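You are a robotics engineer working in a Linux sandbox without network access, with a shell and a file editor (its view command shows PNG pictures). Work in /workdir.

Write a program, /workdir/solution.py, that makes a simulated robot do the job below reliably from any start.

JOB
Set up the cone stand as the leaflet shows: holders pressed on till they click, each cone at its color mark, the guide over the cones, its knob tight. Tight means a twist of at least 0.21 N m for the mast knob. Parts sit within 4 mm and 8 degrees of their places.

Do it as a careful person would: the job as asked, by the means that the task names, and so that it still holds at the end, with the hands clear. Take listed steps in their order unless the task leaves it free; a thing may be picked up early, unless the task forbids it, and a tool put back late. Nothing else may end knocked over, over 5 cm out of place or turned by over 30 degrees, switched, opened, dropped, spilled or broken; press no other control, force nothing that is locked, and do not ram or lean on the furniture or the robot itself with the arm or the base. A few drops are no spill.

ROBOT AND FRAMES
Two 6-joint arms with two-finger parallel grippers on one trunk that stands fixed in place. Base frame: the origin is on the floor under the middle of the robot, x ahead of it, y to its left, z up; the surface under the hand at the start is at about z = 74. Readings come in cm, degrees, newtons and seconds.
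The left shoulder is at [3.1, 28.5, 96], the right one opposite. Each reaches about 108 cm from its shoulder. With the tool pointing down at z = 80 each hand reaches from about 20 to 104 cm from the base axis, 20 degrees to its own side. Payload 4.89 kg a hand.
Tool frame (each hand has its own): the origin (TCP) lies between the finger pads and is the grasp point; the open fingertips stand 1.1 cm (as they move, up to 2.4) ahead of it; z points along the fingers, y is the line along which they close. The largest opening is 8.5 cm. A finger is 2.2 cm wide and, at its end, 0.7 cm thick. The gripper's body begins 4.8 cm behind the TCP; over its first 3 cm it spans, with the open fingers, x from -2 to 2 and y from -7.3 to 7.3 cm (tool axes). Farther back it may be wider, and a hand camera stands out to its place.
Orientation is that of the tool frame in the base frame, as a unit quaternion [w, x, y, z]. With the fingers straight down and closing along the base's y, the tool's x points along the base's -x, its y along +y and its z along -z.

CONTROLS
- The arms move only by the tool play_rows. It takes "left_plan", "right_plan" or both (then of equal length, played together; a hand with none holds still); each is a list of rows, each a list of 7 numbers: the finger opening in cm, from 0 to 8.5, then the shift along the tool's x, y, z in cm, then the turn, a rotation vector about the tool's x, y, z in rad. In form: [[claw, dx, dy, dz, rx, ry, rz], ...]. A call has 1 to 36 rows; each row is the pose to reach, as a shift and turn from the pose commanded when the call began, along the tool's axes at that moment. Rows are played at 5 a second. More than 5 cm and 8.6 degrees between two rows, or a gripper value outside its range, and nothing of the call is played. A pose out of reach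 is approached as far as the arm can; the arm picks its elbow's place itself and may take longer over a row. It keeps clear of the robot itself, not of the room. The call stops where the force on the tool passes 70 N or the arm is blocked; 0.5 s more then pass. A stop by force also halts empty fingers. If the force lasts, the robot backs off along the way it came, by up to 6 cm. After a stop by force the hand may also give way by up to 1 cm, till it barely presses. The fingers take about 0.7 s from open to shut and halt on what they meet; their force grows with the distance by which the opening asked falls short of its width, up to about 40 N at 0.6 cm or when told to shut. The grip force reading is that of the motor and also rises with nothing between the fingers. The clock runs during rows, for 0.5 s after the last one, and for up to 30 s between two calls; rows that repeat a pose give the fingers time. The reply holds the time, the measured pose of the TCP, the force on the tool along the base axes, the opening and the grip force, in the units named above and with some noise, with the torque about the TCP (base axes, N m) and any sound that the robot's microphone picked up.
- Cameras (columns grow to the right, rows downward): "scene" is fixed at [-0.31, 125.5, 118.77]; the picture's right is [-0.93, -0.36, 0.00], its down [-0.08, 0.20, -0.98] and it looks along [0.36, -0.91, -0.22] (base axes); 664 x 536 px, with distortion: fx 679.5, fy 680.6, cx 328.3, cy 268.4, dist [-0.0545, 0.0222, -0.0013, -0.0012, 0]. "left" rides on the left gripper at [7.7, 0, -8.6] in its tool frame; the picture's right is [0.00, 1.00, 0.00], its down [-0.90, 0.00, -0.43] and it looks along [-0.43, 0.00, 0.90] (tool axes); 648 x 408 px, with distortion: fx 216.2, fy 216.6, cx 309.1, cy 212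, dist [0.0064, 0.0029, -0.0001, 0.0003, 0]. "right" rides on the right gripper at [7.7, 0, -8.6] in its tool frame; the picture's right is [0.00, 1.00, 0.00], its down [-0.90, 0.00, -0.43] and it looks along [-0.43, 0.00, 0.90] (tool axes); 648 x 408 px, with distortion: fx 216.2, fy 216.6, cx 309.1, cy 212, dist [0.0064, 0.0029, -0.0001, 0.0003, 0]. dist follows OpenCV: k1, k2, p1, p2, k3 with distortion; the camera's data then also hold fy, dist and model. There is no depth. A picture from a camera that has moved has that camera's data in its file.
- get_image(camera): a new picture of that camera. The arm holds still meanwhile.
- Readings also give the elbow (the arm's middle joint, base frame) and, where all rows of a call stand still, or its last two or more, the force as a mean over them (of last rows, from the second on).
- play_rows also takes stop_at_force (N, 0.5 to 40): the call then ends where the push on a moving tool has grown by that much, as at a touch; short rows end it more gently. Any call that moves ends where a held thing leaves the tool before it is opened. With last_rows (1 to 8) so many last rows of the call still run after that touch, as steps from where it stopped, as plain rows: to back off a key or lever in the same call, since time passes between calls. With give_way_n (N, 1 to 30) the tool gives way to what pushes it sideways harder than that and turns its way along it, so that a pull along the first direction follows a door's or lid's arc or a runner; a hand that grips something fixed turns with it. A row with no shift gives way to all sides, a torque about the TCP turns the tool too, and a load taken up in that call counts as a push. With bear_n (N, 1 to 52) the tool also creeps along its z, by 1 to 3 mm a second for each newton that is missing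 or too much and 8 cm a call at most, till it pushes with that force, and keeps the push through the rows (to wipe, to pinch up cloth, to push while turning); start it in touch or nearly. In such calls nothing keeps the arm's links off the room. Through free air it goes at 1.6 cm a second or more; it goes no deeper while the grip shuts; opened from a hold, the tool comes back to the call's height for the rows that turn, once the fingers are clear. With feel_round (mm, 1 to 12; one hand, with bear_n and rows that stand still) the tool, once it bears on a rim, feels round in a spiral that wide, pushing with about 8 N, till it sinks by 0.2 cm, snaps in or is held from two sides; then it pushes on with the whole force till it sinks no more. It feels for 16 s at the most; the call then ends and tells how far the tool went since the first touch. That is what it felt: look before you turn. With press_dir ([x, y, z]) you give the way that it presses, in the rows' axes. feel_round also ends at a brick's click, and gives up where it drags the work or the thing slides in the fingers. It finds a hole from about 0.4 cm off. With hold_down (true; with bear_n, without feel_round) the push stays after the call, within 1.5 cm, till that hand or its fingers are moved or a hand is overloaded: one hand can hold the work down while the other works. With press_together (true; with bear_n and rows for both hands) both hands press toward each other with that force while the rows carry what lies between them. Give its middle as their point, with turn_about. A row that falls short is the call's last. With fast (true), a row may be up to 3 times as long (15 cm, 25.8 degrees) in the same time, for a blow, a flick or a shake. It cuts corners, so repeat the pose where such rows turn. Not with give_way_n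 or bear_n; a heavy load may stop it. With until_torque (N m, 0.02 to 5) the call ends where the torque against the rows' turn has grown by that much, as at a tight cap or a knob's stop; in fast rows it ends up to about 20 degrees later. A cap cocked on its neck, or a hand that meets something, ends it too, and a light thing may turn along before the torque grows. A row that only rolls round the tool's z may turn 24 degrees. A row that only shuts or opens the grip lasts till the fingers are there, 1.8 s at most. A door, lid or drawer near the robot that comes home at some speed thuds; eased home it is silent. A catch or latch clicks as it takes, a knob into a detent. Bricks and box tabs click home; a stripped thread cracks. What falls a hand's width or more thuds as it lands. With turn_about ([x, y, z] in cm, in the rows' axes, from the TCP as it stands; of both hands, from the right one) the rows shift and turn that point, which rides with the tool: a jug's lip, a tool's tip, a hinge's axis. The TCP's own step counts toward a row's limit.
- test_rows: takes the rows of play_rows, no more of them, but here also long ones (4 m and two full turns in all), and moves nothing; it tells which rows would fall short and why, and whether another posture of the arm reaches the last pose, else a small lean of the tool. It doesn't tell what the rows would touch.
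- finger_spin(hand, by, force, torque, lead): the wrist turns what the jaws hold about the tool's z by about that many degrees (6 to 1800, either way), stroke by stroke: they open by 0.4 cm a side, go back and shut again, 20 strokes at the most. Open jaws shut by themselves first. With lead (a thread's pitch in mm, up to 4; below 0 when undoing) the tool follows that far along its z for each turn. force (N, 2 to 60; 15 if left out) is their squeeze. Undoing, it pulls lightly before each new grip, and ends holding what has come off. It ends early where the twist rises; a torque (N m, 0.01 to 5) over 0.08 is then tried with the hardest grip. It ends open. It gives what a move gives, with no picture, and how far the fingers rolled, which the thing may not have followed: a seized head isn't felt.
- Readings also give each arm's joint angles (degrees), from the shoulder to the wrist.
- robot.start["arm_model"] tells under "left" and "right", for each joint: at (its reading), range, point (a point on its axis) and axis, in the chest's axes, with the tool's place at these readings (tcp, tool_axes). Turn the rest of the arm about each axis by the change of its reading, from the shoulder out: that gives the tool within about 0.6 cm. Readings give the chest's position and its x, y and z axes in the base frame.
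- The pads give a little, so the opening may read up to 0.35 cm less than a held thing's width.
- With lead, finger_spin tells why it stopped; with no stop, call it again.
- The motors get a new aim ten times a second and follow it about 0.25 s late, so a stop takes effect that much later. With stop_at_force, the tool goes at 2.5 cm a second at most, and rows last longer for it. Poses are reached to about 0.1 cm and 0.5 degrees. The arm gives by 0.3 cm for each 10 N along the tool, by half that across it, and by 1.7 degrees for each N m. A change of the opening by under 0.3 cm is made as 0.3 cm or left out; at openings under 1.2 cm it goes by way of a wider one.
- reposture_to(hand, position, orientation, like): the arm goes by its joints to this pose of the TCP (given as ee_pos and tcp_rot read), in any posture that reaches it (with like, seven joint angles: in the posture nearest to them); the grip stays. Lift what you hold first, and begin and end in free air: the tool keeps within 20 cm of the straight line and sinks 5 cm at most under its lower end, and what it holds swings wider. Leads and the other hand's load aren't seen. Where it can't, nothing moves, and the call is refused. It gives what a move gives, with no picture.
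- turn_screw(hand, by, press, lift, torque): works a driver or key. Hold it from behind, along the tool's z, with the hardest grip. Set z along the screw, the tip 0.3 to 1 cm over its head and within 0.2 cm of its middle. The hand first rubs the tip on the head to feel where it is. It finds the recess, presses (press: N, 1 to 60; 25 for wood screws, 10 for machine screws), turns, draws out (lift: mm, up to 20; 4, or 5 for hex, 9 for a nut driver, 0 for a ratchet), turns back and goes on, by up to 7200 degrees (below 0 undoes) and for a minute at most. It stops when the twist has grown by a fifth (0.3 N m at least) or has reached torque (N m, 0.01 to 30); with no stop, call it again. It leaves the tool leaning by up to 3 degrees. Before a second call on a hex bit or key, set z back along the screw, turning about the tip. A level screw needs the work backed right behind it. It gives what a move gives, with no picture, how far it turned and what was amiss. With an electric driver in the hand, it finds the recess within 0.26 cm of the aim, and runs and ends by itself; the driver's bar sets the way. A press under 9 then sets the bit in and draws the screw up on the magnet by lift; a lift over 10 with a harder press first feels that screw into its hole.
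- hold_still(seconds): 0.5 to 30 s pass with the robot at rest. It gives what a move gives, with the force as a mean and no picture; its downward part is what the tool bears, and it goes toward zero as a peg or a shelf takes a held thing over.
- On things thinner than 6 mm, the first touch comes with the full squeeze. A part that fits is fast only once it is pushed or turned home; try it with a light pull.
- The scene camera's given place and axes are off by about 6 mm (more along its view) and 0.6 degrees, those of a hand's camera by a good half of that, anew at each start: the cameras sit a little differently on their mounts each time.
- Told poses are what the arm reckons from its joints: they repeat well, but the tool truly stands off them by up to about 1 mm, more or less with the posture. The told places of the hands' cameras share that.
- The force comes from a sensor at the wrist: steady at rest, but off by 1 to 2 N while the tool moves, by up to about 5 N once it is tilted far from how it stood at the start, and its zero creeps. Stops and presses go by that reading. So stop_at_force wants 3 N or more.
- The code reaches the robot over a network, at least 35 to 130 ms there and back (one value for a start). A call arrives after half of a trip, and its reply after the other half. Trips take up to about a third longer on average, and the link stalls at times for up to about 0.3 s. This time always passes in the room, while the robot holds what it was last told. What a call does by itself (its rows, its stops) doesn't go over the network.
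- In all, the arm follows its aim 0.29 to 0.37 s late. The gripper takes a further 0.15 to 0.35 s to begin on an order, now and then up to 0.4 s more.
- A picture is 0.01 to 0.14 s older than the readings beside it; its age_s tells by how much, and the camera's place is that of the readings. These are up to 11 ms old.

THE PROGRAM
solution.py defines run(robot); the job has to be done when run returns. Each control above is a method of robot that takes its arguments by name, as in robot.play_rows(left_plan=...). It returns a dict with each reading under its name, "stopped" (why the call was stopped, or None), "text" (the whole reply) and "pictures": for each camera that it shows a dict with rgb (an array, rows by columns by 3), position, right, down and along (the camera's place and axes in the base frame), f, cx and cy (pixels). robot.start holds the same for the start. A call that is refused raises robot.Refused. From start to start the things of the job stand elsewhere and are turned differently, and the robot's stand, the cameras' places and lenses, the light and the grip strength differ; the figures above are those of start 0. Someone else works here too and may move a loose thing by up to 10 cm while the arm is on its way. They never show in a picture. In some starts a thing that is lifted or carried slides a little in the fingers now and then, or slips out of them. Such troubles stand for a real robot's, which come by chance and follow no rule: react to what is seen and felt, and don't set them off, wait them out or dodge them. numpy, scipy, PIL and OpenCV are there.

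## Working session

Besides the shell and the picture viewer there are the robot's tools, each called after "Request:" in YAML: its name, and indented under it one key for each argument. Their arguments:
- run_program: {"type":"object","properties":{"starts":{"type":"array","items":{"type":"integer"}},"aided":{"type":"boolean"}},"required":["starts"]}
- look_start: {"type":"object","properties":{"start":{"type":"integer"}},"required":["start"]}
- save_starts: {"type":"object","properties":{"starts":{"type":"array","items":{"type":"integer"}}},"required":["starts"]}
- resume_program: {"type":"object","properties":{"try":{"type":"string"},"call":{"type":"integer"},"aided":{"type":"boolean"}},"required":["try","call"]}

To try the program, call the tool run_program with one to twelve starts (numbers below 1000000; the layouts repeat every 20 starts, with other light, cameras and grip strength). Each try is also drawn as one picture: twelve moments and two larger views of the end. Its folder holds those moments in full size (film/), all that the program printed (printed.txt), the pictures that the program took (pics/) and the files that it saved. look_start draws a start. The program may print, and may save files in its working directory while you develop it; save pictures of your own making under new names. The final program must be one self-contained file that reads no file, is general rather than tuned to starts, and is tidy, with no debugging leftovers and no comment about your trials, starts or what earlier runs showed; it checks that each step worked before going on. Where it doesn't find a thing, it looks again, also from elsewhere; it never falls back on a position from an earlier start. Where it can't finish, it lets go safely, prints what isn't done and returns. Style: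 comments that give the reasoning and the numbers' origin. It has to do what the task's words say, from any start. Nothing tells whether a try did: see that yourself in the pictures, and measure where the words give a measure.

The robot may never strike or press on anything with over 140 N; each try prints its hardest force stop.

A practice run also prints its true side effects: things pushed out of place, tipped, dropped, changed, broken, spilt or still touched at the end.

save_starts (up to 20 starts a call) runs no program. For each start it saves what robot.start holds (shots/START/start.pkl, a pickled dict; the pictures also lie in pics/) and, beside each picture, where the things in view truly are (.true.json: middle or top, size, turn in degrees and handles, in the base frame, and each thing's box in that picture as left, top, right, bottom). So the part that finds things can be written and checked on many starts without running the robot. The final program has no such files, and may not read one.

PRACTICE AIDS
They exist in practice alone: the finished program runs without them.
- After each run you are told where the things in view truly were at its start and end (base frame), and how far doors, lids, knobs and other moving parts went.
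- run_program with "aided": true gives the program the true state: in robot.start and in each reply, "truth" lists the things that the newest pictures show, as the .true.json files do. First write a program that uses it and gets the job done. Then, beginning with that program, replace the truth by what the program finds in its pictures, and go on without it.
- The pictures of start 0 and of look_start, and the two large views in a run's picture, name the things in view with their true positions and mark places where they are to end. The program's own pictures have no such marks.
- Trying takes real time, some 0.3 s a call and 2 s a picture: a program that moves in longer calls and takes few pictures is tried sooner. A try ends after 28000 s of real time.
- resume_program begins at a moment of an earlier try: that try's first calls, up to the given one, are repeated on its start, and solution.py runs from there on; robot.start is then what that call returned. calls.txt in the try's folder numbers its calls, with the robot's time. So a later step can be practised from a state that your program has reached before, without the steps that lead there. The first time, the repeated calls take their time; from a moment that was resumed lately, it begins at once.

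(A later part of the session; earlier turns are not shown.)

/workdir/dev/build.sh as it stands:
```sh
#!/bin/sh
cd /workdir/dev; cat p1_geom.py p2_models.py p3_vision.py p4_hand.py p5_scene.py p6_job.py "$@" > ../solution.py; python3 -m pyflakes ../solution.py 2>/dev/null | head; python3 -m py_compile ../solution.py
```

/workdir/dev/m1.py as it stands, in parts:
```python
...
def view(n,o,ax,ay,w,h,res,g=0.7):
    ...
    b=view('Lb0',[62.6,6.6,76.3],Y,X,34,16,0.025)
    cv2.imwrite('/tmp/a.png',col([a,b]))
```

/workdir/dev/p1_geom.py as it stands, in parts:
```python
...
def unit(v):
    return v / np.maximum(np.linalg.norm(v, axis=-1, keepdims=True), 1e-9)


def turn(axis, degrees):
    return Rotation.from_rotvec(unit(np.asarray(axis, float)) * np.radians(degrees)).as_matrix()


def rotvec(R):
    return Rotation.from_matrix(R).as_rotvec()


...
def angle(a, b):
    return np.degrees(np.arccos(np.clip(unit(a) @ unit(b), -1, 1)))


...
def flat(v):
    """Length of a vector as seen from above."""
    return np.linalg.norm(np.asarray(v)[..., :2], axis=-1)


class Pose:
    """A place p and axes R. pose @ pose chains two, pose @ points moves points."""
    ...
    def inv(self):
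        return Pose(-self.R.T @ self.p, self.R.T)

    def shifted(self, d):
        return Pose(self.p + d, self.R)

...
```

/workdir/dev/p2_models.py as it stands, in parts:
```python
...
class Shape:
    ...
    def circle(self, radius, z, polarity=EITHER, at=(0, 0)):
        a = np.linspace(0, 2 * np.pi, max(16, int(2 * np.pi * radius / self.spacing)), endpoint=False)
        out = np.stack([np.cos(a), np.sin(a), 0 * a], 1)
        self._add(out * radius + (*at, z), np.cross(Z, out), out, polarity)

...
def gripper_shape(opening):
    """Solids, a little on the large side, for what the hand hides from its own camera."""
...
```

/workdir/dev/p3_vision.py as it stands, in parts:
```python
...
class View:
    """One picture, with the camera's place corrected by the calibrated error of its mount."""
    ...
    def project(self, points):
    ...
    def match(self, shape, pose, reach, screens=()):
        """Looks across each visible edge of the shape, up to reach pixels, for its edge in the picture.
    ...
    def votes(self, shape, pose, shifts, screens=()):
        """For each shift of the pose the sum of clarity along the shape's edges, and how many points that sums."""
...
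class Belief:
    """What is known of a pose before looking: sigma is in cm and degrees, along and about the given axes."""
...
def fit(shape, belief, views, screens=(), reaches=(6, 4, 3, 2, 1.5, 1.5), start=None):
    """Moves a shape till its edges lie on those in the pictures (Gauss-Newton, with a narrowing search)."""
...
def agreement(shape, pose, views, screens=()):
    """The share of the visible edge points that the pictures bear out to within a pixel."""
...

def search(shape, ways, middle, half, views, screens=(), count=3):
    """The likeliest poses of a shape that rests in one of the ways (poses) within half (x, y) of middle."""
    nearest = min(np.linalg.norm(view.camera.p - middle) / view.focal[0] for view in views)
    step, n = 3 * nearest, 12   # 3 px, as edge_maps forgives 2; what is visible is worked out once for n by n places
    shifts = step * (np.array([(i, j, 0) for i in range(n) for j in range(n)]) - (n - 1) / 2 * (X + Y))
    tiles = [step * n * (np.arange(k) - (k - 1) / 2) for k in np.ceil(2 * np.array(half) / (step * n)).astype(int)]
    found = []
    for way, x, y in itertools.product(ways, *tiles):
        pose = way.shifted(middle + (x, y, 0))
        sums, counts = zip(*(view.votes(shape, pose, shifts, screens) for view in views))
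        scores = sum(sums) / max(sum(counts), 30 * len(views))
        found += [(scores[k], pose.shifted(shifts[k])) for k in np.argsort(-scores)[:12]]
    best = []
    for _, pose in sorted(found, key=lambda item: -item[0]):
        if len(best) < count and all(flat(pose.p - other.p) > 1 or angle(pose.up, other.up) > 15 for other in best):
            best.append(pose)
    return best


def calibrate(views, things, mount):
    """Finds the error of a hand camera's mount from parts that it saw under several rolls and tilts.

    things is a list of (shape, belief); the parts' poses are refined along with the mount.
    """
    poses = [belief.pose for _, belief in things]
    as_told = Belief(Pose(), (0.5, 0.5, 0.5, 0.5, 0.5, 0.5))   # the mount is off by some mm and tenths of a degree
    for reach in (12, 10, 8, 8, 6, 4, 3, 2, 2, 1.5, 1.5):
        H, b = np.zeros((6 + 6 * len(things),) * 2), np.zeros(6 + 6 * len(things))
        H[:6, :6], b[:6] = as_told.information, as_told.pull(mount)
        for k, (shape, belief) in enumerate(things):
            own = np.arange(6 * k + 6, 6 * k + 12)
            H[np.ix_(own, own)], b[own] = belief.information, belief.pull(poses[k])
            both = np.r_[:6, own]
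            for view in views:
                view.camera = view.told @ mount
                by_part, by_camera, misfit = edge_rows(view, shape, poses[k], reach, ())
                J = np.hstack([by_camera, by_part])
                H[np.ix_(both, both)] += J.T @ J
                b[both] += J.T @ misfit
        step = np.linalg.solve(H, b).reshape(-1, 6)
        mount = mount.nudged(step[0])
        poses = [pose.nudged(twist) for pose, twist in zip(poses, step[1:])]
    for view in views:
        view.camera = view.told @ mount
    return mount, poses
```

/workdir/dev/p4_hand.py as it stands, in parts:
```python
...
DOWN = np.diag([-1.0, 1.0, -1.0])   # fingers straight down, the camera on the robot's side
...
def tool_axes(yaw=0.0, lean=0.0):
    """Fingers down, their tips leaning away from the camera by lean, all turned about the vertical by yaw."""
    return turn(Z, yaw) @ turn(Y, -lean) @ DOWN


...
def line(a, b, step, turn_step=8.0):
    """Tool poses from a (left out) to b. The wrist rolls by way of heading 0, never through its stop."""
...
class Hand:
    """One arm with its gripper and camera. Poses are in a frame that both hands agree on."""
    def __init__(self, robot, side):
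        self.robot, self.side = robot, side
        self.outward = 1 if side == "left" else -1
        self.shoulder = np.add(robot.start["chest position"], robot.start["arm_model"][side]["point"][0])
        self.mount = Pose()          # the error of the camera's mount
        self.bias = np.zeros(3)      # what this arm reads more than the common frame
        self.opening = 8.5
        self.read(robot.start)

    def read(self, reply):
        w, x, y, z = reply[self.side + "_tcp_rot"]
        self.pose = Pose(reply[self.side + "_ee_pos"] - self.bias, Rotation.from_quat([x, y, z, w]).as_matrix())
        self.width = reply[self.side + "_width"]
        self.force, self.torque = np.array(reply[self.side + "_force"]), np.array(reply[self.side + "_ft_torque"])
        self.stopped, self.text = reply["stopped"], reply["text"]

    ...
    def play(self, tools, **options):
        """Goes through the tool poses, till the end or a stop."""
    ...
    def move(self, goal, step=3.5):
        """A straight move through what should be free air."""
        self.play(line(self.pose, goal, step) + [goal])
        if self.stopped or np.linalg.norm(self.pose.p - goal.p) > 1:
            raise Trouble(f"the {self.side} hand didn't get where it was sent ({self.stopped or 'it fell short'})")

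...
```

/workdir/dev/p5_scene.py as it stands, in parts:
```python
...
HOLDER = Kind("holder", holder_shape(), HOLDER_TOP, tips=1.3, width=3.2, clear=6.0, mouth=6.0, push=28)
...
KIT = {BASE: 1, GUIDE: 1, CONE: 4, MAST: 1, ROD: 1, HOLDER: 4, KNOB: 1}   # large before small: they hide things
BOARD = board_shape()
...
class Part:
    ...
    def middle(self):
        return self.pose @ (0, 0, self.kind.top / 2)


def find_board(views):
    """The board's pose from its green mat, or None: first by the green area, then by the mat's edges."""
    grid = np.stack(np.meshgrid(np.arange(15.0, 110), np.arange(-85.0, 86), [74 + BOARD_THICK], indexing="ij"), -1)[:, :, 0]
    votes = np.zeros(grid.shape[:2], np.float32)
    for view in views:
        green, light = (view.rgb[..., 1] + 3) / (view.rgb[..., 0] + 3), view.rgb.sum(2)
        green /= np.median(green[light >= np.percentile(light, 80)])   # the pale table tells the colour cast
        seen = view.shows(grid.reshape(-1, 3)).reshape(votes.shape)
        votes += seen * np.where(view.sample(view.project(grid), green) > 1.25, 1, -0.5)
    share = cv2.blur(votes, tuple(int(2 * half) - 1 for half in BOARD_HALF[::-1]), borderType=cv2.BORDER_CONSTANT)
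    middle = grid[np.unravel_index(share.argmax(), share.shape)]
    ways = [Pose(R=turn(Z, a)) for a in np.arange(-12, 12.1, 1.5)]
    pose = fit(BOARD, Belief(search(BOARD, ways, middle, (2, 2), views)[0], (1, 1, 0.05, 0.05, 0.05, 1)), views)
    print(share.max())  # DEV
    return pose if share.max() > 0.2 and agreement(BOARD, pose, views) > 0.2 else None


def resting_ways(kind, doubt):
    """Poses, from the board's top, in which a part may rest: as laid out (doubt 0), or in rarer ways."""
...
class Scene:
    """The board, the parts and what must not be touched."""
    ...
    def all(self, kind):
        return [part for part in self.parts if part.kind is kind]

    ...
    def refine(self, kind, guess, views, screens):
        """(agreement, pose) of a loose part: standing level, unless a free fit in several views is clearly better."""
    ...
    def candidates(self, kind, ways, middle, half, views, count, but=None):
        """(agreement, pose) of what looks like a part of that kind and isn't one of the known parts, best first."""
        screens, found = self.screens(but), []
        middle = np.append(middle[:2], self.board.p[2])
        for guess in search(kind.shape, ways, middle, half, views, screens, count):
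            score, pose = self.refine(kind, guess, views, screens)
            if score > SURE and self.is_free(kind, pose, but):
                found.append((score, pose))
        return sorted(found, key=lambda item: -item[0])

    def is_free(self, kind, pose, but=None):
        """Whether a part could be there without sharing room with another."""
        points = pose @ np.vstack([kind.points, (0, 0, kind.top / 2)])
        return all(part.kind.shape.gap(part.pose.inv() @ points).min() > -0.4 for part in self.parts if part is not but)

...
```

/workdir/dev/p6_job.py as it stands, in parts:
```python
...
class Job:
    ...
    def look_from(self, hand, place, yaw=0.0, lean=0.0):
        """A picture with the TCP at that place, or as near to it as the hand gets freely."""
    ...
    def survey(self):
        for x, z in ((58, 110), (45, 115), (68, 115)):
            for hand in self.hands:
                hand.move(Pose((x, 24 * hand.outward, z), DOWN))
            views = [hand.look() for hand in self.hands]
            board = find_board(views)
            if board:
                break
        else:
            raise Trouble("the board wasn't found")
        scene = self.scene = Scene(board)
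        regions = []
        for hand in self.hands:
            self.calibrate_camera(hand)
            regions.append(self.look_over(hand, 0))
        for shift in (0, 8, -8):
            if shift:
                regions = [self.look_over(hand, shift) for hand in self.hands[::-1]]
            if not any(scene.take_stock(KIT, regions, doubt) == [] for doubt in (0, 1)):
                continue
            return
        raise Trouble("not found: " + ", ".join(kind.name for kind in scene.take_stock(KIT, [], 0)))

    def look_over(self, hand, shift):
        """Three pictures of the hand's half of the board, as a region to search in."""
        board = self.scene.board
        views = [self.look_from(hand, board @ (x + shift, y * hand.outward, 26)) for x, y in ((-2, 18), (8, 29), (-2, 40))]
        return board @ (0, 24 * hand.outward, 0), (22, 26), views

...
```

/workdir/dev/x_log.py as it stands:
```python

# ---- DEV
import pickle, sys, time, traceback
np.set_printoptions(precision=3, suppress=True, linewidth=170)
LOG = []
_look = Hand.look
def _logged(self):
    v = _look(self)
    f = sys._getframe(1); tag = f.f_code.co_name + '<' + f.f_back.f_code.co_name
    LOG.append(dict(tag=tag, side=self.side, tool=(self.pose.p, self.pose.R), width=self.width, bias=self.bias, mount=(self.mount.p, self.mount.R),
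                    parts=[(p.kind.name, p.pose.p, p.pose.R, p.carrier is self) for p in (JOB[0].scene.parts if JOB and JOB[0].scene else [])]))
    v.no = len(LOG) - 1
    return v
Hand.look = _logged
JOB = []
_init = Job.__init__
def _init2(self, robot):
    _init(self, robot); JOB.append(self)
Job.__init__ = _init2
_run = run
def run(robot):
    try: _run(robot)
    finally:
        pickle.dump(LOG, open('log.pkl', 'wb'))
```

Request:
run_program:
  starts: [18,7,16]
  aided: true

```text
start 18: the program ran to its end; ended at 116 s after 61 calls; force stops 0; side effects: none; picture: runs/011_start18/film.png
truly, at the start (base frame, cm): cone stand base middle [78.1, 11.0, 78.7], turned -90.0 degrees; thread cone middle [78.9, 47.2, 80.6], turned -134.0 degrees; thread cone middle [56.9, 39.7, 80.6], turned -168.0 degrees; thread cone middle [68.7, 32.0, 80.6], turned 94.0 degrees; thread cone middle [66.5, 46.0, 80.6], turned 79.0 degrees; lower mast middle [82.0, -11.0, 81.9], turned -90.0 degrees; mast rod middle [82.0, -19.0, 82.7], turned -90.0 degrees; thread guide middle [62.5, 11.0, 77.0], turned -90.0 degrees; cone holder middle [63.0, -19.0, 77.1], turned 9.0 degrees; cone holder middle [57.2, -27.2, 77.1], turned -128.0 degrees; cone holder middle [73.7, -13.5, 77.1], turned -154.0 degrees; cone holder middle [69.7, -27.9, 77.1], turned 20.0 degrees; mast knob middle [54.8, -8.1, 75.5], turned -18.0 degrees; cone stand board middle [71.5, 11.0, 75.6], turned -90.0 degrees
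truly, at the end (base frame, cm): cone stand base middle [78.1, 11.0, 78.7], turned -90.0 degrees; thread cone middle [78.9, 47.2, 80.6], turned -134.0 degrees; thread cone middle [56.9, 39.7, 80.6], turned -168.0 degrees; thread cone middle [68.7, 32.0, 80.6], turned 94.0 degrees; thread cone middle [66.5, 46.0, 80.6], turned 79.0 degrees; lower mast middle [82.0, -11.0, 81.9], turned -90.0 degrees; mast rod middle [82.0, -19.0, 82.7], turned -90.0 degrees; thread guide middle [62.5, 11.0, 77.0], turned -90.0 degrees; cone holder middle [63.0, -19.0, 77.1], turned 9.0 degrees; cone holder middle [57.2, -27.2, 77.1], turned -128.0 degrees; cone holder middle [73.7, -13.5, 77.1], turned -154.0 degrees; cone holder middle [69.7, -27.9, 77.1], turned 20.0 degrees; mast knob middle [54.8, -8.1, 75.5], turned -18.0 degrees; yellow t-shirt middle [105.9, 61.5, 77.6], its own corners (two of the hem, then the upper outer ends) [[105.5, 69.4, 74.5], [106.3, 62.2, 74.5], [96.1, 56.6, 74.5], [113.6, 67.0, 74.5]], the middle of its top edge [103.6, 53.1, 74.9], 21% lying open; laundry tray middle [105.0, 61.8, 77.7], turned 180.0 degrees
0.96618736
left [0.259 0.145 0.316] [-0.063 -0.016 -0.354] [array([76.214, 10.933, 74.878]), array([65.372, 10.908, 75.887])] [0.85 0.85 0.82 0.84 0.87 0.8  0.89 0.9  0.92 0.78]
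right [0.112 0.264 0.447] [-0.332  0.272  0.125] [array([76.38 , 10.924, 74.991]), array([65.523, 10.945, 75.983])] [0.78 0.75 0.82 0.78 0.83 0.77 0.77 0.86 0.75 0.78]
[array([5.411, 4.905, 4.019], dtype=float32), array([4.743, 4.415, 4.953], dtype=float32), array([3.811, 4.743, 4.743], dtype=float32), array([4.913, 4.503, 4.039], dtype=float32)]
base [76.214 10.931 78.678] -0.2 0.0 None
guide [65.357 10.954 76.971] -0.1 0.0 None
cone [78.938 47.142 80.565] -0.2 0.0 [5.357 4.968 4.483]
cone [68.755 31.887 80.559] -0.2 0.0 [4.295 4.575 4.521]
cone [66.487 45.916 80.56 ] -0.2 0.0 [4.832 4.564 4.353]
cone [56.94  39.57  80.545] -0.2 0.0 [4.495 4.367 4.59 ]
mast [ 82.002 -11.095  81.876] -3.2 0.2 None
holder [ 73.664 -13.541  77.141] -0.2 0.0 None
holder [ 62.949 -19.016  77.146] -0.2 0.0 None
holder [ 57.158 -27.171  77.123] -0.2 0.0 None
holder [ 69.638 -27.891  77.126] -0.2 0.0 None
knob [54.918 -8.103 75.504] -0.2 1.3 None
rod [ 81.944 -19.059  82.659] 0.9 0.1 None

start 7: the program ran to its end; ended at 170 s after 77 calls; force stops 0; side effects: none; picture: runs/011_start7/film.png
truly, at the start (base frame, cm): cone stand base middle [78.5, 11.3, 78.7], turned -90.0 degrees; thread cone middle [75.9, 43.7, 80.6], turned -14.0 degrees; thread cone middle [67.5, 35.4, 80.6], turned -101.0 degrees; thread cone middle [78.0, 34.0, 80.6], turned -36.0 degrees; thread cone middle [67.5, 50.1, 80.6], turned 101.0 degrees; lower mast middle [82.4, -10.7, 81.9], turned -90.0 degrees; mast rod middle [82.3, -18.7, 82.7], turned -90.0 degrees; thread guide middle [63.0, 11.4, 77.0], turned -90.0 degrees; cone holder middle [68.6, -13.4, 77.1], turned 72.0 degrees; cone holder middle [66.5, -31.8, 76.9], turned -18.0 degrees; cone holder middle [76.7, -9.5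, 77.1], turned -121.0 degrees; cone holder middle [76.6, -26.5, 77.1], turned 11.0 degrees; mast knob middle [57.0, -6.1, 75.8], turned 71.0 degrees; cone stand board middle [72.0, 11.3, 75.6], turned -90.0 degrees
truly, at the end (base frame, cm): cone stand base middle [78.5, 11.3, 78.7], turned -90.0 degrees; thread cone middle [75.9, 43.7, 80.6], turned -14.0 degrees; thread cone middle [67.5, 35.4, 80.6], turned -101.0 degrees; thread cone middle [78.0, 34.0, 80.6], turned -36.0 degrees; thread cone middle [67.5, 50.1, 80.6], turned 101.0 degrees; lower mast middle [82.4, -10.7, 81.9], turned -90.0 degrees; mast rod middle [82.3, -18.7, 82.7], turned -90.0 degrees; thread guide middle [63.0, 11.4, 77.0], turned -90.0 degrees; cone holder middle [68.6, -13.4, 77.1], turned 72.0 degrees; cone holder middle [66.5, -31.8, 76.9], turned -18.0 degrees; cone holder middle [76.7, -9.5, 77.1], turned -121.0 degrees; cone holder middle [76.6, -26.5, 77.1], turned 11.0 degrees; mast knob middle [57.0, -6.1, 75.8], turned 71.0 degrees
0.87232804
left [ 0.279 -0.046 -0.515] [ 0.119 -0.098  0.033] [array([76.795, 11.166, 74.811]), array([65.943, 11.249, 75.853])] [0.76 0.81 0.84 0.81 0.88 0.78 0.78 0.89 0.81 0.79]
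right [-0.001  0.088  0.393] [ 0.017 -0.421  0.313] [array([76.814, 11.234, 75.088]), array([65.961, 11.307, 76.102])] [0.83 0.8  0.82 0.82 0.82 0.87 0.82 0.9  0.76 0.77]
TROUBLE not found: holder
[array([5.469, 4.999, 4.084], dtype=float32), array([4.77 , 4.446, 4.99 ], dtype=float32), array([3.747, 4.748, 4.727], dtype=float32), array([4.83 , 4.429, 3.959], dtype=float32)]
base [76.794 11.167 78.611] -0.4 0.0 None
guide [65.942 11.239 76.924] -0.4 0.0 None
cone [76.047 43.609 80.488] -0.4 0.0 [4.962 4.647 4.248]
cone [67.579 50.08  80.505] -0.4 0.0 [4.544 4.425 4.223]
cone [67.556 35.341 80.485] -0.4 0.0 [4.411 4.391 4.53 ]
cone [78.062 33.811 80.483] -0.4 0.0 [4.25  4.757 4.655]
mast [ 82.444 -10.875  81.807] -1.9 0.3 None
holder [76.728 -9.621 77.064] -0.4 0.0 None
holder [ 68.596 -13.469  77.069] -0.4 0.0 None
holder [ 76.606 -26.625  77.064] -0.4 0.0 None
knob [57.09  -6.219 75.709] -0.4 0.0 None
rod [ 82.391 -18.854  82.584] 0.9 0.2 None

start 16: the program ran to its end; ended at 171 s after 81 calls; force stops 0; side effects: none; picture: runs/011_start16/film.png
truly, at the start (base frame, cm): cone stand base middle [77.1, 3.4, 78.7], turned -87.0 degrees; thread cone middle [70.8, 38.1, 80.6], turned 158.0 degrees; thread cone middle [65.5, 29.3, 80.6], turned -102.0 degrees; thread cone middle [80.4, 27.1, 80.6], turned 98.0 degrees; thread cone middle [66.2, 47.4, 80.6], turned -42.0 degrees; lower mast middle [82.0, -16.0, 81.9], turned -90.0 degrees; mast rod middle [82.0, -24.0, 82.7], turned -90.0 degrees; thread guide middle [62.5, 6.0, 77.0], turned -90.0 degrees; cone holder middle [54.0, -23.1, 76.8], turned -81.0 degrees; cone holder middle [61.4, -31.6, 77.1], turned 128.0 degrees; cone holder middle [72.9, -16.6, 77.1], turned -9.0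 degrees; cone holder middle [69.8, -32.1, 77.1], turned 123.0 degrees; mast knob middle [62.5, -11.8, 75.8], turned -145.0 degrees; cone stand board middle [71.5, 6.0, 75.6], turned -90.0 degrees
truly, at the end (base frame, cm): cone stand base middle [77.1, 3.4, 78.7], turned -87.0 degrees; thread cone middle [70.8, 38.1, 80.6], turned 158.0 degrees; thread cone middle [65.5, 29.3, 80.6], turned -102.0 degrees; thread cone middle [80.4, 27.1, 80.6], turned 98.0 degrees; thread cone middle [66.2, 47.4, 80.6], turned -42.0 degrees; lower mast middle [82.0, -16.0, 81.9], turned -90.0 degrees; mast rod middle [82.0, -24.0, 82.7], turned -90.0 degrees; thread guide middle [62.5, 6.0, 77.0], turned -90.0 degrees; cone holder middle [54.0, -23.1, 76.8], turned -81.0 degrees; cone holder middle [61.4, -31.6, 77.1], turned 128.0 degrees; cone holder middle [72.9, -16.6, 77.1], turned -9.0 degrees; cone holder middle [69.8, -32.1, 77.1], turned 123.0 degrees; mast knob middle [62.5, -11.8, 75.8], turned -145.0 degrees
1.0159347
left [ 0.311 -0.073  0.143] [-0.125 -0.078  0.185] [array([75.449,  3.326, 74.852]), array([65.513,  5.989, 75.824])] [0.72 0.79 0.86 0.79 0.85 0.8  0.83 0.92 0.84 0.8 ]
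right [-0.183 -0.178 -0.18 ] [ 0.212  0.262 -0.071] [array([75.439,  3.405, 74.972]), array([65.474,  6.053, 75.958])] [0.85 0.81 0.87 0.8  0.86 0.82 0.85 0.93 0.87 0.8 ]
TROUBLE not found: holder
[array([5.416, 4.91 , 4.014], dtype=float32), array([4.427, 4.124, 4.647], dtype=float32), array([3.768, 4.847, 4.819], dtype=float32), array([4.843, 4.438, 3.946], dtype=float32)]
base [75.447  3.326 78.652] 3.2 0.0 None
guide [65.485  5.975 76.938] 0.3 0.0 None
cone [66.265 47.448 80.529] 0.4 0.0 [4.246 4.121 3.97 ]
cone [70.887 38.141 80.529] 0.4 0.0 [4.46  4.156 3.732]
cone [65.632 29.308 80.518] 0.4 0.0 [3.982 3.854 4.045]
cone [80.561 27.104 80.504] 0.4 0.0 [3.631 4.205 4.125]
mast [ 82.051 -15.983  81.848] -2.1 0.3 None
rod [ 82.113 -23.956  82.627] -0.3 0.4 None
holder [ 72.971 -16.591  77.109] 0.4 0.0 None
holder [ 69.951 -32.127  77.098] 0.4 0.0 None
holder [ 61.56  -31.669  77.096] 0.4 0.0 None
knob [ 62.524 -11.828  75.756] 0.4 0.0 None
```

```bash
cd /workdir/dev; ls ../runs/011_start7/pics | head -12; cat > dv.py <<'EOF'
# dev helpers
import pickle,sys,os,glob,json,time
HERE=os.path.dirname(os.path.abspath(__file__))
for f in ('p1_geom.py','p2_models.py','p3_vision.py','p4_hand.py','p5_scene.py','p6_job.py'): exec(open(os.path.join(HERE,f)).read())
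np.set_printoptions(precision=3,suppress=True,linewidth=170)
KINDS={k.name:k for k in KIT}
def overlay(view,items,sc=3,crop=None,screens=(),g=0.7,label=''):
    im=cv2.resize(view.rgb[:,:,::-1],None,fx=sc,fy=sc,interpolation=cv2.INTER_CUBIC); im=(255*(np.clip(im,0,255)/255)**g).astype(np.uint8)
    allp=[]
    for shape,pose in items:
        e,n,o,w=view.match(shape,pose,2,[s for s in screens if s[1] is not pose])
        if not len(e): continue
        uv=(view.project(e[:,:3])+0.5)*sc-0.5; allp.append(uv)
        for p,oo,ww in zip(uv,o,w):
            c=(0,255,0) if ww>0.3 and abs(oo)<0.8 else (0,200,255) if ww>0.3 else (0,0,255)
            cv2.circle(im,(int(p[0]*16),int(p[1]*16)),14,c,-1,cv2.LINE_AA,4)
    if crop:
        c=np.vstack(allp) if allp else np.array([[300*sc,200*sc]]); c=(c.max(0)+c.min(0))/2
        im=cv2.getRectSubPix(im,crop,(float(int(c[0])),float(int(c[1]))))
    cv2.putText(im,label,(3,14),0,0.5,(0,255,255),1)
    return im
def sheet(ims,cols,out='/tmp/a.png'):
    h=max(i.shape[0] for i in ims); w=max(i.shape[1] for i in ims)
    ims=[cv2.copyMakeBorder(i,0,h-i.shape[0],0,w-i.shape[1],0) for i in ims]
    while len(ims)%cols: ims.append(ims[0]*0)
    cv2.imwrite(out,np.vstack([np.hstack(ims[i:i+cols]) for i in range(0,len(ims),cols)]))
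def load(name,final=True):
    d=os.path.join(HERE,'../runs',name); log=pickle.load(open(d+'/log.pkl','rb'))
    files=[f for f in sorted(glob.glob(d+'/pics/*.json')) if not os.path.basename(f).startswith('000') and 'true' not in f and 'scene' not in f]
    files=files[-len(log):]; assert len(files)==len(log),(len(files),len(log))
    last={e['side']:e for e in log}; out=[]
    for i,(f,e) in enumerate(zip(files,log)):
        pic=json.load(open(f)); pic['rgb']=cv2.imread(f[:-5]+'.png')[:,:,::-1]
        c=last[e['side']] if final else e
        pic['position']=np.array(pic['position'])-c['bias']; tool=Pose(*e['tool']).shifted(e['bias']-c['bias'])
        v=View(pic,Pose(*c['mount']),(gripper_shape(e['width']),tool)); v.tag=e['tag']; v.side=e['side']; v.tool=tool; v.width=e['width']; v.no=i; v.age=pic.get('age_s')
        v.parts=[(n,Pose(p,R),h) for n,p,R,h in e['parts']]; out.append(v)
    return out
def cut(v,point,half=40,sc=3,g=0.7,label=''):
    u=v.project(np.array(point,float)); im=cv2.getRectSubPix(v.rgb[:,:,::-1].copy(),(2*half,2*half),(float(u[0]),float(u[1])))
    im=cv2.resize(im,None,fx=sc,fy=sc,interpolation=cv2.INTER_CUBIC); im=(255*(np.clip(im,0,255)/255)**g).astype(np.uint8)
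    cv2.putText(im,label or f'{v.no}',(3,14),0,0.5,(0,255,255),1); return im
def whole(v,sc=1,g=0.7):
    im=cv2.resize(v.rgb[:,:,::-1],None,fx=sc,fy=sc,interpolation=cv2.INTER_AREA); im=(255*(np.clip(im,0,255)/255)**g).astype(np.uint8)
    cv2.putText(im,f'{v.no} {v.tag}',(3,14),0,0.5,(0,255,255),1); return im
EOF
cat > t3.py <<'EOF'
exec(open('dv.py').read())
ims=[]
for name,p in (('011_start7',(66.5,-31.8,76.9)),('011_start16',(54,-23.1,76.8)),('011_start18',(54.8,-8.1,75.5)),('010_start1',(61.9,-41.1,76.9))):
    V=load(name); R=[v for v in V if v.side=='right' and 'look_over' in v.tag or v.side=='right' and 'listcomp' in v.tag]
    print([(v.no,v.tag) for v in R])
    R=R[5:10] if len(R)>=10 else R[-5:]
    ims+=[cut(v,p) for v in R]
    if name=='011_start7':
        for v in V[:20]:
            rel=v.tool.inv()@v.told; print(v.no,v.age,rel.p,np.degrees(rotvec(rel.R@(V[0].tool.inv()@V[0].told).R.T)))
sheet(ims,5)
EOF
python3 t3.py
```

```text
000_left.json
000_left.png
000_right.json
000_right.png
000_scene.json
000_scene.png
003_left.json
003_left.png
004_right.json
004_right.png
008_left.json
008_left.png
[(17, 'look_from<look_over'), (18, 'look_from<look_over'), (19, 'look_from<look_over'), (20, 'look_from<look_over'), (21, 'look_from<look_over'), (22, 'look_from<look_over'), (26, 'look_from<look_over'), (27, 'look_from<look_over'), (28, 'look_from<look_over')]
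0 0.024 [ 7.677 -0.113 -8.614] [0. 0. 0.]
1 0.041 [ 7.6  -0.07 -8.66] [ 0.019 -0.014  0.018]
2 0.033 [ 7.696 -0.073 -8.581] [0.04  0.031 0.087]
3 0.043 [ 7.634 -0.081 -8.616] [0.063 0.092 0.1  ]
4 0.041 [ 7.747 -0.038 -8.595] [0.068 0.067 0.113]
5 0.026 [ 7.667 -0.075 -8.576] [0.133 0.109 0.022]
6 0.034 [ 7.609  0.004 -8.592] [0.036 0.045 0.054]
7 0.032 [ 7.667 -0.081 -8.585] [0.099 0.013 0.054]
8 0.029 [ 7.673 -0.091 -8.595] [ 0.079  0.045 -0.022]
9 0.017 [ 7.688 -0.068 -8.554] [-0.022 -0.038  0.112]
10 0.016 [ 7.65  -0.083 -8.6  ] [ 0.006  0.025 -0.044]
11 0.038 [ 7.59 -0.08 -8.67] [ 0.048 -0.011 -0.005]
12 0.048 [ 7.61  -0.065 -8.71 ] [0.017 0.031 0.066]
13 0.024 [ 7.71  -0.095 -8.665] [0.116 0.023 0.028]
14 0.022 [ 7.576 -0.055 -8.612] [0.149 0.016 0.082]
15 0.019 [ 7.609  0.068 -8.641] [ 0.104  0.074 -0.061]
16 0.017 [ 7.56  -0.045 -8.66 ] [0.114 0.045 0.036]
17 0.034 [ 7.59 -0.09 -8.67] [0.099 0.025 0.002]
18 0.022 [ 7.621 -0.062 -8.65 ] [0.081 0.017 0.028]
19 0.021 [ 7.602 -0.075 -8.654] [ 0.058 -0.001  0.057]
[(17, 'look_from<look_over'), (18, 'look_from<look_over'), (19, 'look_from<look_over'), (20, 'look_from<look_over'), (21, 'look_from<look_over'), (22, 'look_from<look_over'), (26, 'look_from<look_over'), (27, 'look_from<look_over'), (28, 'look_from<look_over')]
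[(17, 'look_from<look_over'), (18, 'look_from<look_over'), (19, 'look_from<look_over'), (20, 'look_from<look_over'), (21, 'look_from<look_over'), (22, 'look_from<look_over')]
[(17, 'look_from<look_over'), (18, 'look_from<look_over'), (19, 'look_from<look_over'), (20, 'look_from<look_over'), (21, 'look_from<look_over'), (22, 'look_from<look_over')]
```

View /tmp/a.png

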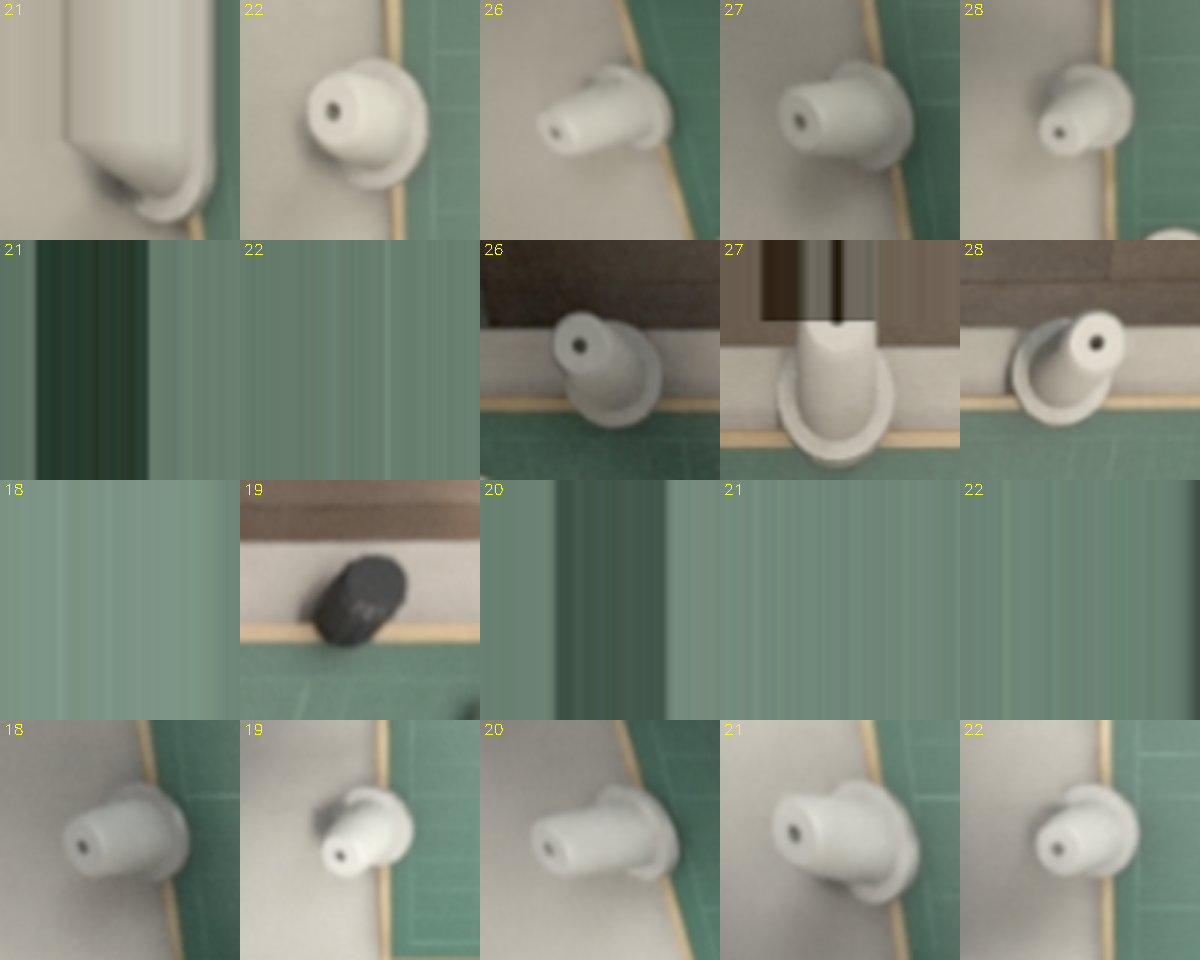

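```bash
cd /workdir/dev; cat > t3.py <<'EOF'
exec(open('dv.py').read())
ims=[]
for name,p,ax in (('011_start7',(66.5,-31.8,76.9),X),('011_start16',(54,-23.1,76.8),-Y),('010_start1',(61.9,-41.1,76.9),X),('010_start6',(63.7,-47.4,76.8),X)):
    V=load(name); R=[v for v in V if v.side=='right' and 'look_over' in v.tag][:3]
    sc=Scene(Pose((0,0,R[0].parts[0][1].p[2])))
    Rm=turn(ax,19); pose=Pose(np.array(p)-Rm@[0,0,2.1],Rm)
    f=fit(HOLDER.shape,Belief(pose,(1,1,.4,10,10,4)),R)
    print(name,f.p,f.tilt,agreement(HOLDER.shape,f,R),[round(agreement(HOLDER.shape,f,[v]),2) for v in R],[ (round(float(a[0])/max(a[1],1),2)) for a in (v.votes(HOLDER.shape,f,np.zeros((1,3))) for v in R)])
    ims+=[overlay(v,[(HOLDER.shape,f)],4,(300,300)) for v in R]
    for g in search(HOLDER.shape,resting_ways(HOLDER,1),np.array([*p[:2],sc.board.p[2]]),(10,10),R,(),5):
        s,q=sc.refine(HOLDER,g,R,()); print('   ',g.p,round(g.tilt),[ (round(float(a[0])/max(a[1],1),2)) for a in (v.votes(HOLDER.shape,g,np.zeros((1,3))) for v in R)],'->',round(s,2),q.p,round(q.tilt))
sheet(ims,3)
EOF
python3 t3.py
```

```text
011_start7 [ 66.491 -31.202  74.681] 17.941702112268178 0.6671586146116482 [np.float64(0.65), np.float64(0.66), np.float64(0.69)] [0.74, 0.78, 0.83]
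    [ 76.404 -26.727  74.811] 0 [0.88, 0.84, 0.87] -> 0.74 [ 76.606 -26.625  74.814] 0
    [ 76.887 -26.244  74.511] 17 [0.74, 0.7, 0.67] -> 0.74 [ 76.606 -26.624  74.814] 0
    [ 76.887 -26.727  74.511] 17 [0.68, 0.65, 0.66] -> 0.74 [ 76.606 -26.626  74.814] 0
    [ 75.921 -26.727  74.511] 17 [0.67, 0.62, 0.73] -> 0.74 [ 76.606 -26.625  74.814] 0
    [ 66.258 -31.075  74.511] 17 [0.65, 0.68, 0.64] -> 0.61 [ 66.494 -31.226  74.647] 18
011_start16 [ 54.699 -23.277  74.596] 16.740729385313724 0.662020108794541 [np.float64(0.59), np.float64(0.0), np.float64(0.74)] [0.8, 0.0, 0.87]
    [ 61.47  -31.6    74.852] 0 [0.85, 0.88, 0.92] -> 0.71 [ 61.561 -31.67   74.846] 0
    [ 54.773 -23.358  74.552] 17 [0.8, 0.0, 0.82] -> 0.61 [ 54.7   -23.276  74.579] 17
    [ 61.47  -31.6    74.552] 17 [0.64, 0.8, 0.86] -> 0.71 [ 61.556 -31.665  74.845] 0
    [ 61.985 -31.6    74.552] 17 [0.55, 0.78, 0.69] -> 0.71 [ 61.566 -31.672  74.846] 0
    [ 61.47  -32.115  74.552] 17 [0.6, 0.79, 0.7] -> 0.71 [ 61.559 -31.671  74.847] 0
010_start1 [ 61.885 -40.385  74.789] 20.382007010144303 0.6626580457465794 [np.float64(0.61), np.float64(0.68), np.float64(0.7)] [0.73, 0.76, 0.85]
    [ 54.304 -28.789  74.883] 0 [0.81, 0.84, 0.83] -> 0.81 [ 54.099 -29.02   74.894] 0
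    [ 53.78  -29.313  74.583] 17 [0.6, 0.75, 0.7] -> 0.81 [ 54.099 -29.02   74.894] 0
    [ 53.78  -28.789  74.583] 17 [0.7, 0.78, 0.66] -> 0.81 [ 54.098 -29.02   74.893] 0
    [ 54.304 -28.789  74.583] 17 [0.6, 0.69, 0.78] -> 0.81 [ 54.1   -29.02   74.894] 0
    [ 54.304 -29.313  74.583] 17 [0.67, 0.73, 0.67] -> 0.81 [ 54.1   -29.021  74.894] 0
010_start6 [ 63.74  -46.663  74.749] 16.66921366389384 0.6479538390692184 [np.float64(0.63), np.float64(0.64), np.float64(0.67)] [0.7, 0.78, 0.81]
    [ 74.099 -45.224  75.002] 0 [0.77, 0.81, 0.69] -> 0.73 [ 74.266 -45.064  75.   ] 0
    [ 63.942 -46.675  74.702] 17 [0.67, 0.61, 0.73] -> 0.59 [ 63.744 -46.649  74.769] 17
    [ 74.582 -44.74   74.702] 17 [0.68, 0.57, 0.65] -> 0.73 [ 74.266 -45.063  74.999] 0
    [ 74.582 -45.224  74.702] 17 [0.64, 0.49, 0.64] -> 0.73 [ 74.266 -45.065  75.   ] 0
    [ 74.099 -44.256  74.702] 33 [0.53, 0.56, 0.59] -> 0.73 [ 74.266 -45.057  74.999] 0/workdir/dev/t3.py:8: DeprecationWarning: Conversion of an array with ndim > 0 to a scalar is deprecated, and will error in future. Ensure you extract a single element from your array before performing this operation. (Deprecated NumPy 1.25.)
  print(name,f.p,f.tilt,agreement(HOLDER.shape,f,R),[round(agreement(HOLDER.shape,f,[v]),2) for v in R],[ (round(float(a[0])/max(a[1],1),2)) for a in (v.votes(HOLDER.shape,f,np.zeros((1,3))) for v in R)])
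/workdir/dev/t3.py:11: DeprecationWarning: Conversion of an array with ndim > 0 to a scalar is deprecated, and will error in future. Ensure you extract a single element from your array before performing this operation. (Deprecated NumPy 1.25.)
  s,q=sc.refine(HOLDER,g,R,()); print('   ',g.p,round(g.tilt),[ (round(float(a[0])/max(a[1],1),2)) for a in (v.votes(HOLDER.shape,g,np.zeros((1,3))) for v in R)],'->',round(s,2),q.p,round(q.tilt))
```

View /tmp/a.png

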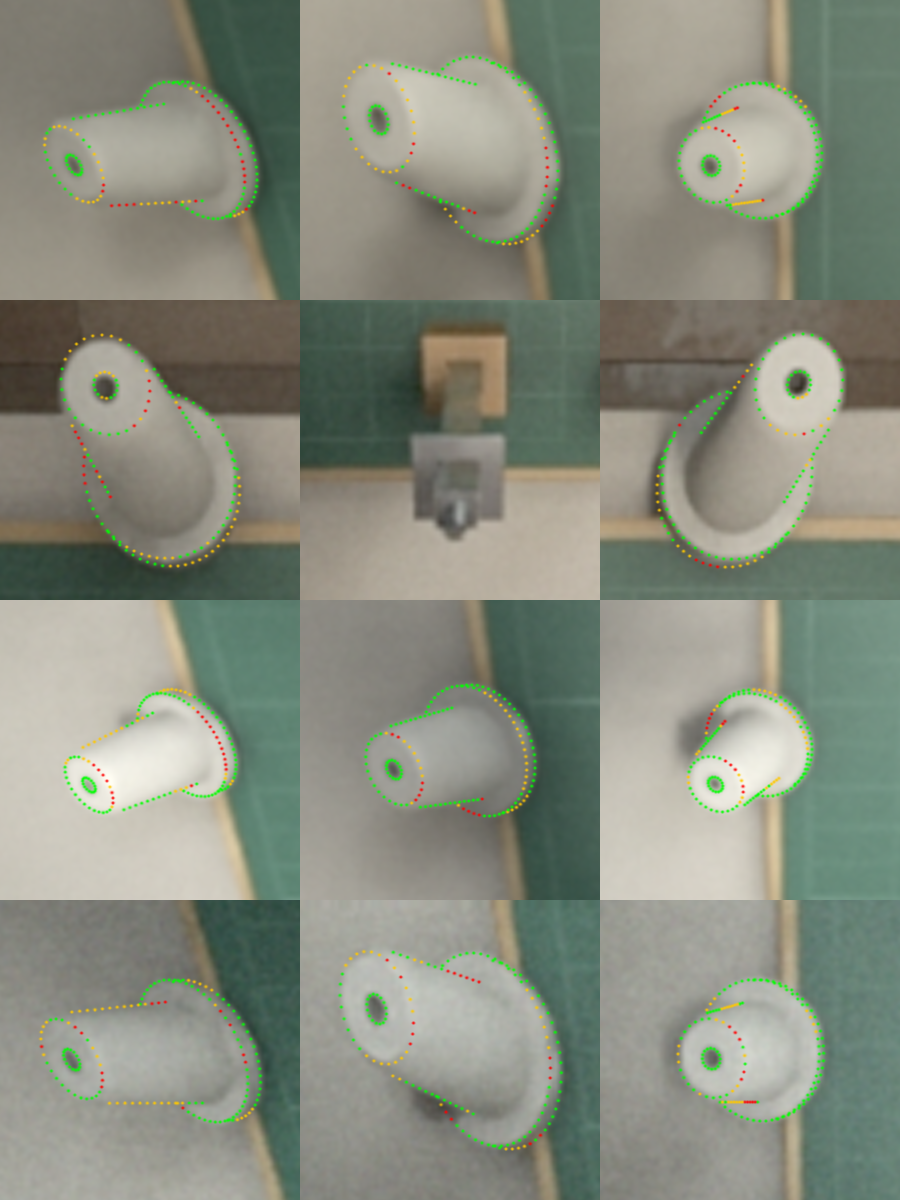

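```bash
cd /workdir/dev; python3 - <<'EOF'
s=open('p3_vision.py').read()
old=s[s.index("def search("):s.index("def calibrate(")]
s=s.replace(old,'''def search(shape, ways, middle, half, views, screens=()):
    """Yields, likeliest first, poses of a shape that rests in one of the ways (poses) within half (x, y) of middle."""
    nearest = min(np.linalg.norm(view.camera.p - middle) / view.focal[0] for view in views)
    step, n = 3 * nearest, 12   # 3 px, as edge_maps forgives 2; what is visible is worked out once for n by n places
    shifts = step * (np.array([(i, j, 0) for i in range(n) for j in range(n)]) - (n - 1) / 2 * (X + Y))
    tiles = [step * n * (np.arange(k) - (k - 1) / 2) for k in np.ceil(2 * np.array(half) / (step * n)).astype(int)]
    found = []
    for way, x, y in itertools.product(ways, *tiles):
        pose = way.shifted(middle + (x, y, 0))
        sums, counts = zip(*(view.votes(shape, pose, shifts, screens) for view in views))
        scores = sum(sums) / max(sum(counts), 30 * len(views))
        found += [(scores[k], pose, shifts[k]) for k in np.argsort(-scores)[:12]]
    told = []
    for _, pose, shift in sorted(found, key=lambda item: -item[0])[:600]:
        pose = pose.shifted(shift)
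        if all(flat(pose.p - other.p) > 1.2 or angle(pose.up, other.up) > 40 for other in told):
            told.append(pose)
            yield pose


''')
open('p3_vision.py','w').write(s)
s=open('p5_scene.py').read()
s=s.replace("search(BOARD, ways, middle, (2, 2), views)[0]","next(search(BOARD, ways, middle, (2, 2), views))")
s=s.replace("    print(share.max())  # DEV\n","")
s=s.replace('''        for guess in search(kind.shape, ways, middle, half, views, screens, count):
''','''        guesses = (pose for pose in search(kind.shape, ways, middle, half, views, screens) if self.is_free(kind, pose, but))
        for guess in itertools.islice(guesses, count):
''')
open('p5_scene.py','w').write(s)
s=open('p6_job.py').read()
s=s.replace("views = [self.look_from(hand, board @ (x + shift, y * hand.outward, 26)) for x, y in ((-2, 18), (8, 29), (-2, 40))]",
"""views = [self.look_from(hand, board @ (x + shift, y * hand.outward, z))
                 for x, y, z in ((-4, 17, 25), (3, 29, 33), (-4, 40, 25))]""")
open('p6_job.py','w').write(s)
EOF
cat > e8.py <<'EOF'
def run(robot):
    h=Hand(robot,'right'); rng=np.random.default_rng(0)
    def still(n=1):
        h.read(robot.play_rows(right_plan=[[8.5,0,0,0,0,0,0]]*n))
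    h.move(Pose((60,-20,95),DOWN))
    for i in range(14):
        size=(15,15,3,3,1,1,.3,.3,.1,.1,.1,.05,.05,.05)[i]
        goal=Pose(h.pose.p+size*unit(rng.normal(size=3)*(1,1,.3)),tool_axes(rng.uniform(-60,60)) if size>5 else h.pose.R)
        h.play(line(h.pose,goal,3.5)); out=[h.pose.p-goal.p]; ro=[np.degrees(rotvec(h.pose.R@goal.R.T))]
        for k in range(3): still(); out.append(h.pose.p-goal.p); ro.append(np.degrees(rotvec(h.pose.R@goal.R.T)))
        print(size,*np.round(out,2),'|',*np.round(ro[::3],2))
    for i in range(3):
        p=robot.get_image(camera='right')['pictures']['right']; v=View(p,Pose()); print(v.told.p,p['right'],(h.pose.inv()@v.told).p); still(); print(h.pose.p)
EOF
./build.sh e8.py x_log.py
```

```text
(no output)
```

Request:
run_program:
  starts: [7]
  aided: true

```text
start 7: the program ran to its end; ended at 61 s after 63 calls; force stops 0; side effects: none; picture: runs/012_start7/film.png
truly, at the start (base frame, cm): cone stand base middle [78.5, 11.3, 78.7], turned -90.0 degrees; thread cone middle [75.9, 43.7, 80.6], turned -14.0 degrees; thread cone middle [67.5, 35.4, 80.6], turned -101.0 degrees; thread cone middle [78.0, 34.0, 80.6], turned -36.0 degrees; thread cone middle [67.5, 50.1, 80.6], turned 101.0 degrees; lower mast middle [82.4, -10.7, 81.9], turned -90.0 degrees; mast rod middle [82.3, -18.7, 82.7], turned -90.0 degrees; thread guide middle [63.0, 11.4, 77.0], turned -90.0 degrees; cone holder middle [68.6, -13.4, 77.1], turned 72.0 degrees; cone holder middle [66.5, -31.8, 76.9], turned -18.0 degrees; cone holder middle [76.7, -9.5, 77.1], turned -121.0 degrees; cone holder middle [76.6, -26.5, 77.1], turned 11.0 degrees; mast knob middle [57.0, -6.1, 75.8], turned 71.0 degrees; cone stand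 board middle [72.0, 11.3, 75.6], turned -90.0 degrees
truly, at the end (base frame, cm): cone stand base middle [78.5, 11.3, 78.7], turned -90.0 degrees; thread cone middle [75.9, 43.7, 80.6], turned -14.0 degrees; thread cone middle [67.5, 35.4, 80.6], turned -101.0 degrees; thread cone middle [78.0, 34.0, 80.6], turned -36.0 degrees; thread cone middle [67.5, 50.1, 80.6], turned 101.0 degrees; lower mast middle [82.4, -10.7, 81.9], turned -90.0 degrees; mast rod middle [82.3, -18.7, 82.7], turned -90.0 degrees; thread guide middle [63.0, 11.4, 77.0], turned -90.0 degrees; cone holder middle [68.6, -13.4, 77.1], turned 72.0 degrees; cone holder middle [66.5, -31.8, 76.9], turned -18.0 degrees; cone holder middle [76.7, -9.5, 77.1], turned -121.0 degrees; cone holder middle [76.6, -26.5, 77.1], turned 11.0 degrees; mast knob middle [57.0, -6.1, 75.8], turned 71.0 degrees; cone stand board middle [72.0, 11.3, 75.6], turned -90.0 degrees
15 [-0.05 -0.05  0.03] [-0.01 -0.08  0.07] [-0.01 -0.08  0.08] [-0.01 -0.08  0.07] | [ 0.1  -0.06  0.12] [ 0.1  -0.06 -0.14]
15 [-0.    0.04 -0.07] [-0.    0.03 -0.06] [-0.    0.03 -0.06] [-0.    0.03 -0.06] | [-0.31 -0.19  0.12] [-0.31 -0.19  0.12]
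3 [0.02 0.01 0.02] [0.03 0.02 0.03] [0.03 0.02 0.03] [0.03 0.02 0.03] | [0.11 0.03 0.  ] [0. 0. 0.]
3 [-0.01  0.04 -0.03] [-0.01  0.05 -0.04] [-0.01  0.05 -0.04] [-0.01  0.05 -0.04] | [0.11 0.03 0.  ] [0. 0. 0.]
1 [-0.01 -0.03  0.08] [-0.01 -0.03  0.07] [-0.01 -0.03  0.08] [-0.01 -0.03  0.07] | [0. 0. 0.] [0. 0. 0.]
1 [-0.03 -0.04 -0.01] [-0.02 -0.05 -0.02] [-0.02 -0.05 -0.01] [-0.02 -0.05 -0.01] | [0. 0. 0.] [0. 0. 0.]
0.3 [ 0.02  0.03 -0.04] [ 0.01  0.03 -0.03] [ 0.01  0.03 -0.03] [ 0.01  0.03 -0.03] | [0. 0. 0.] [0. 0. 0.]
0.3 [ 0.06 -0.04 -0.02] [ 0.06 -0.04 -0.01] [ 0.06 -0.04 -0.01] [ 0.06 -0.04 -0.01] | [0. 0. 0.] [0. 0. 0.]
0.1 [-0.02  0.02  0.03] [-0.02  0.02  0.03] [-0.02  0.02  0.03] [-0.02  0.02  0.03] | [0. 0. 0.] [0. 0. 0.]
0.1 [-0.03 -0.    0.02] [-0.03  0.02  0.01] [-0.03  0.02  0.01] [-0.03  0.02  0.01] | [0. 0. 0.] [0. 0. 0.]
0.1 [-0.05 -0.02 -0.03] [-0.05 -0.02 -0.03] [-0.05 -0.02 -0.03] [-0.05 -0.02 -0.03] | [0. 0. 0.] [0. 0. 0.]
0.05 [ 0.05 -0.07  0.  ] [ 0.05 -0.08  0.  ] [ 0.05 -0.08  0.  ] [ 0.05 -0.08  0.  ] | [0. 0. 0.] [0. 0. 0.]
0.05 [0.07 0.06 0.  ] [0.07 0.06 0.01] [0.07 0.06 0.01] [0.07 0.06 0.01] | [0. 0. 0.] [0. 0. 0.]
0.05 [-0.04 -0.03 -0.01] [-0.04 -0.03 -0.01] [-0.04 -0.03 -0.01] [-0.04 -0.03 -0.01] | [0. 0. 0.] [0. 0. 0.]
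[ 47.08 -28.86 122.2 ] [-0.462  0.887 -0.004] [ 7.623 -0.111 -8.653]
[ 53.81 -25.27 113.55]
[ 47.08 -28.86 122.2 ] [-0.462  0.887 -0.004] [ 7.623 -0.111 -8.653]
[ 53.81 -25.27 113.55]
[ 47.08 -28.86 122.2 ] [-0.462  0.887 -0.004] [ 7.623 -0.111 -8.653]
[ 53.81 -25.27 113.55]
```

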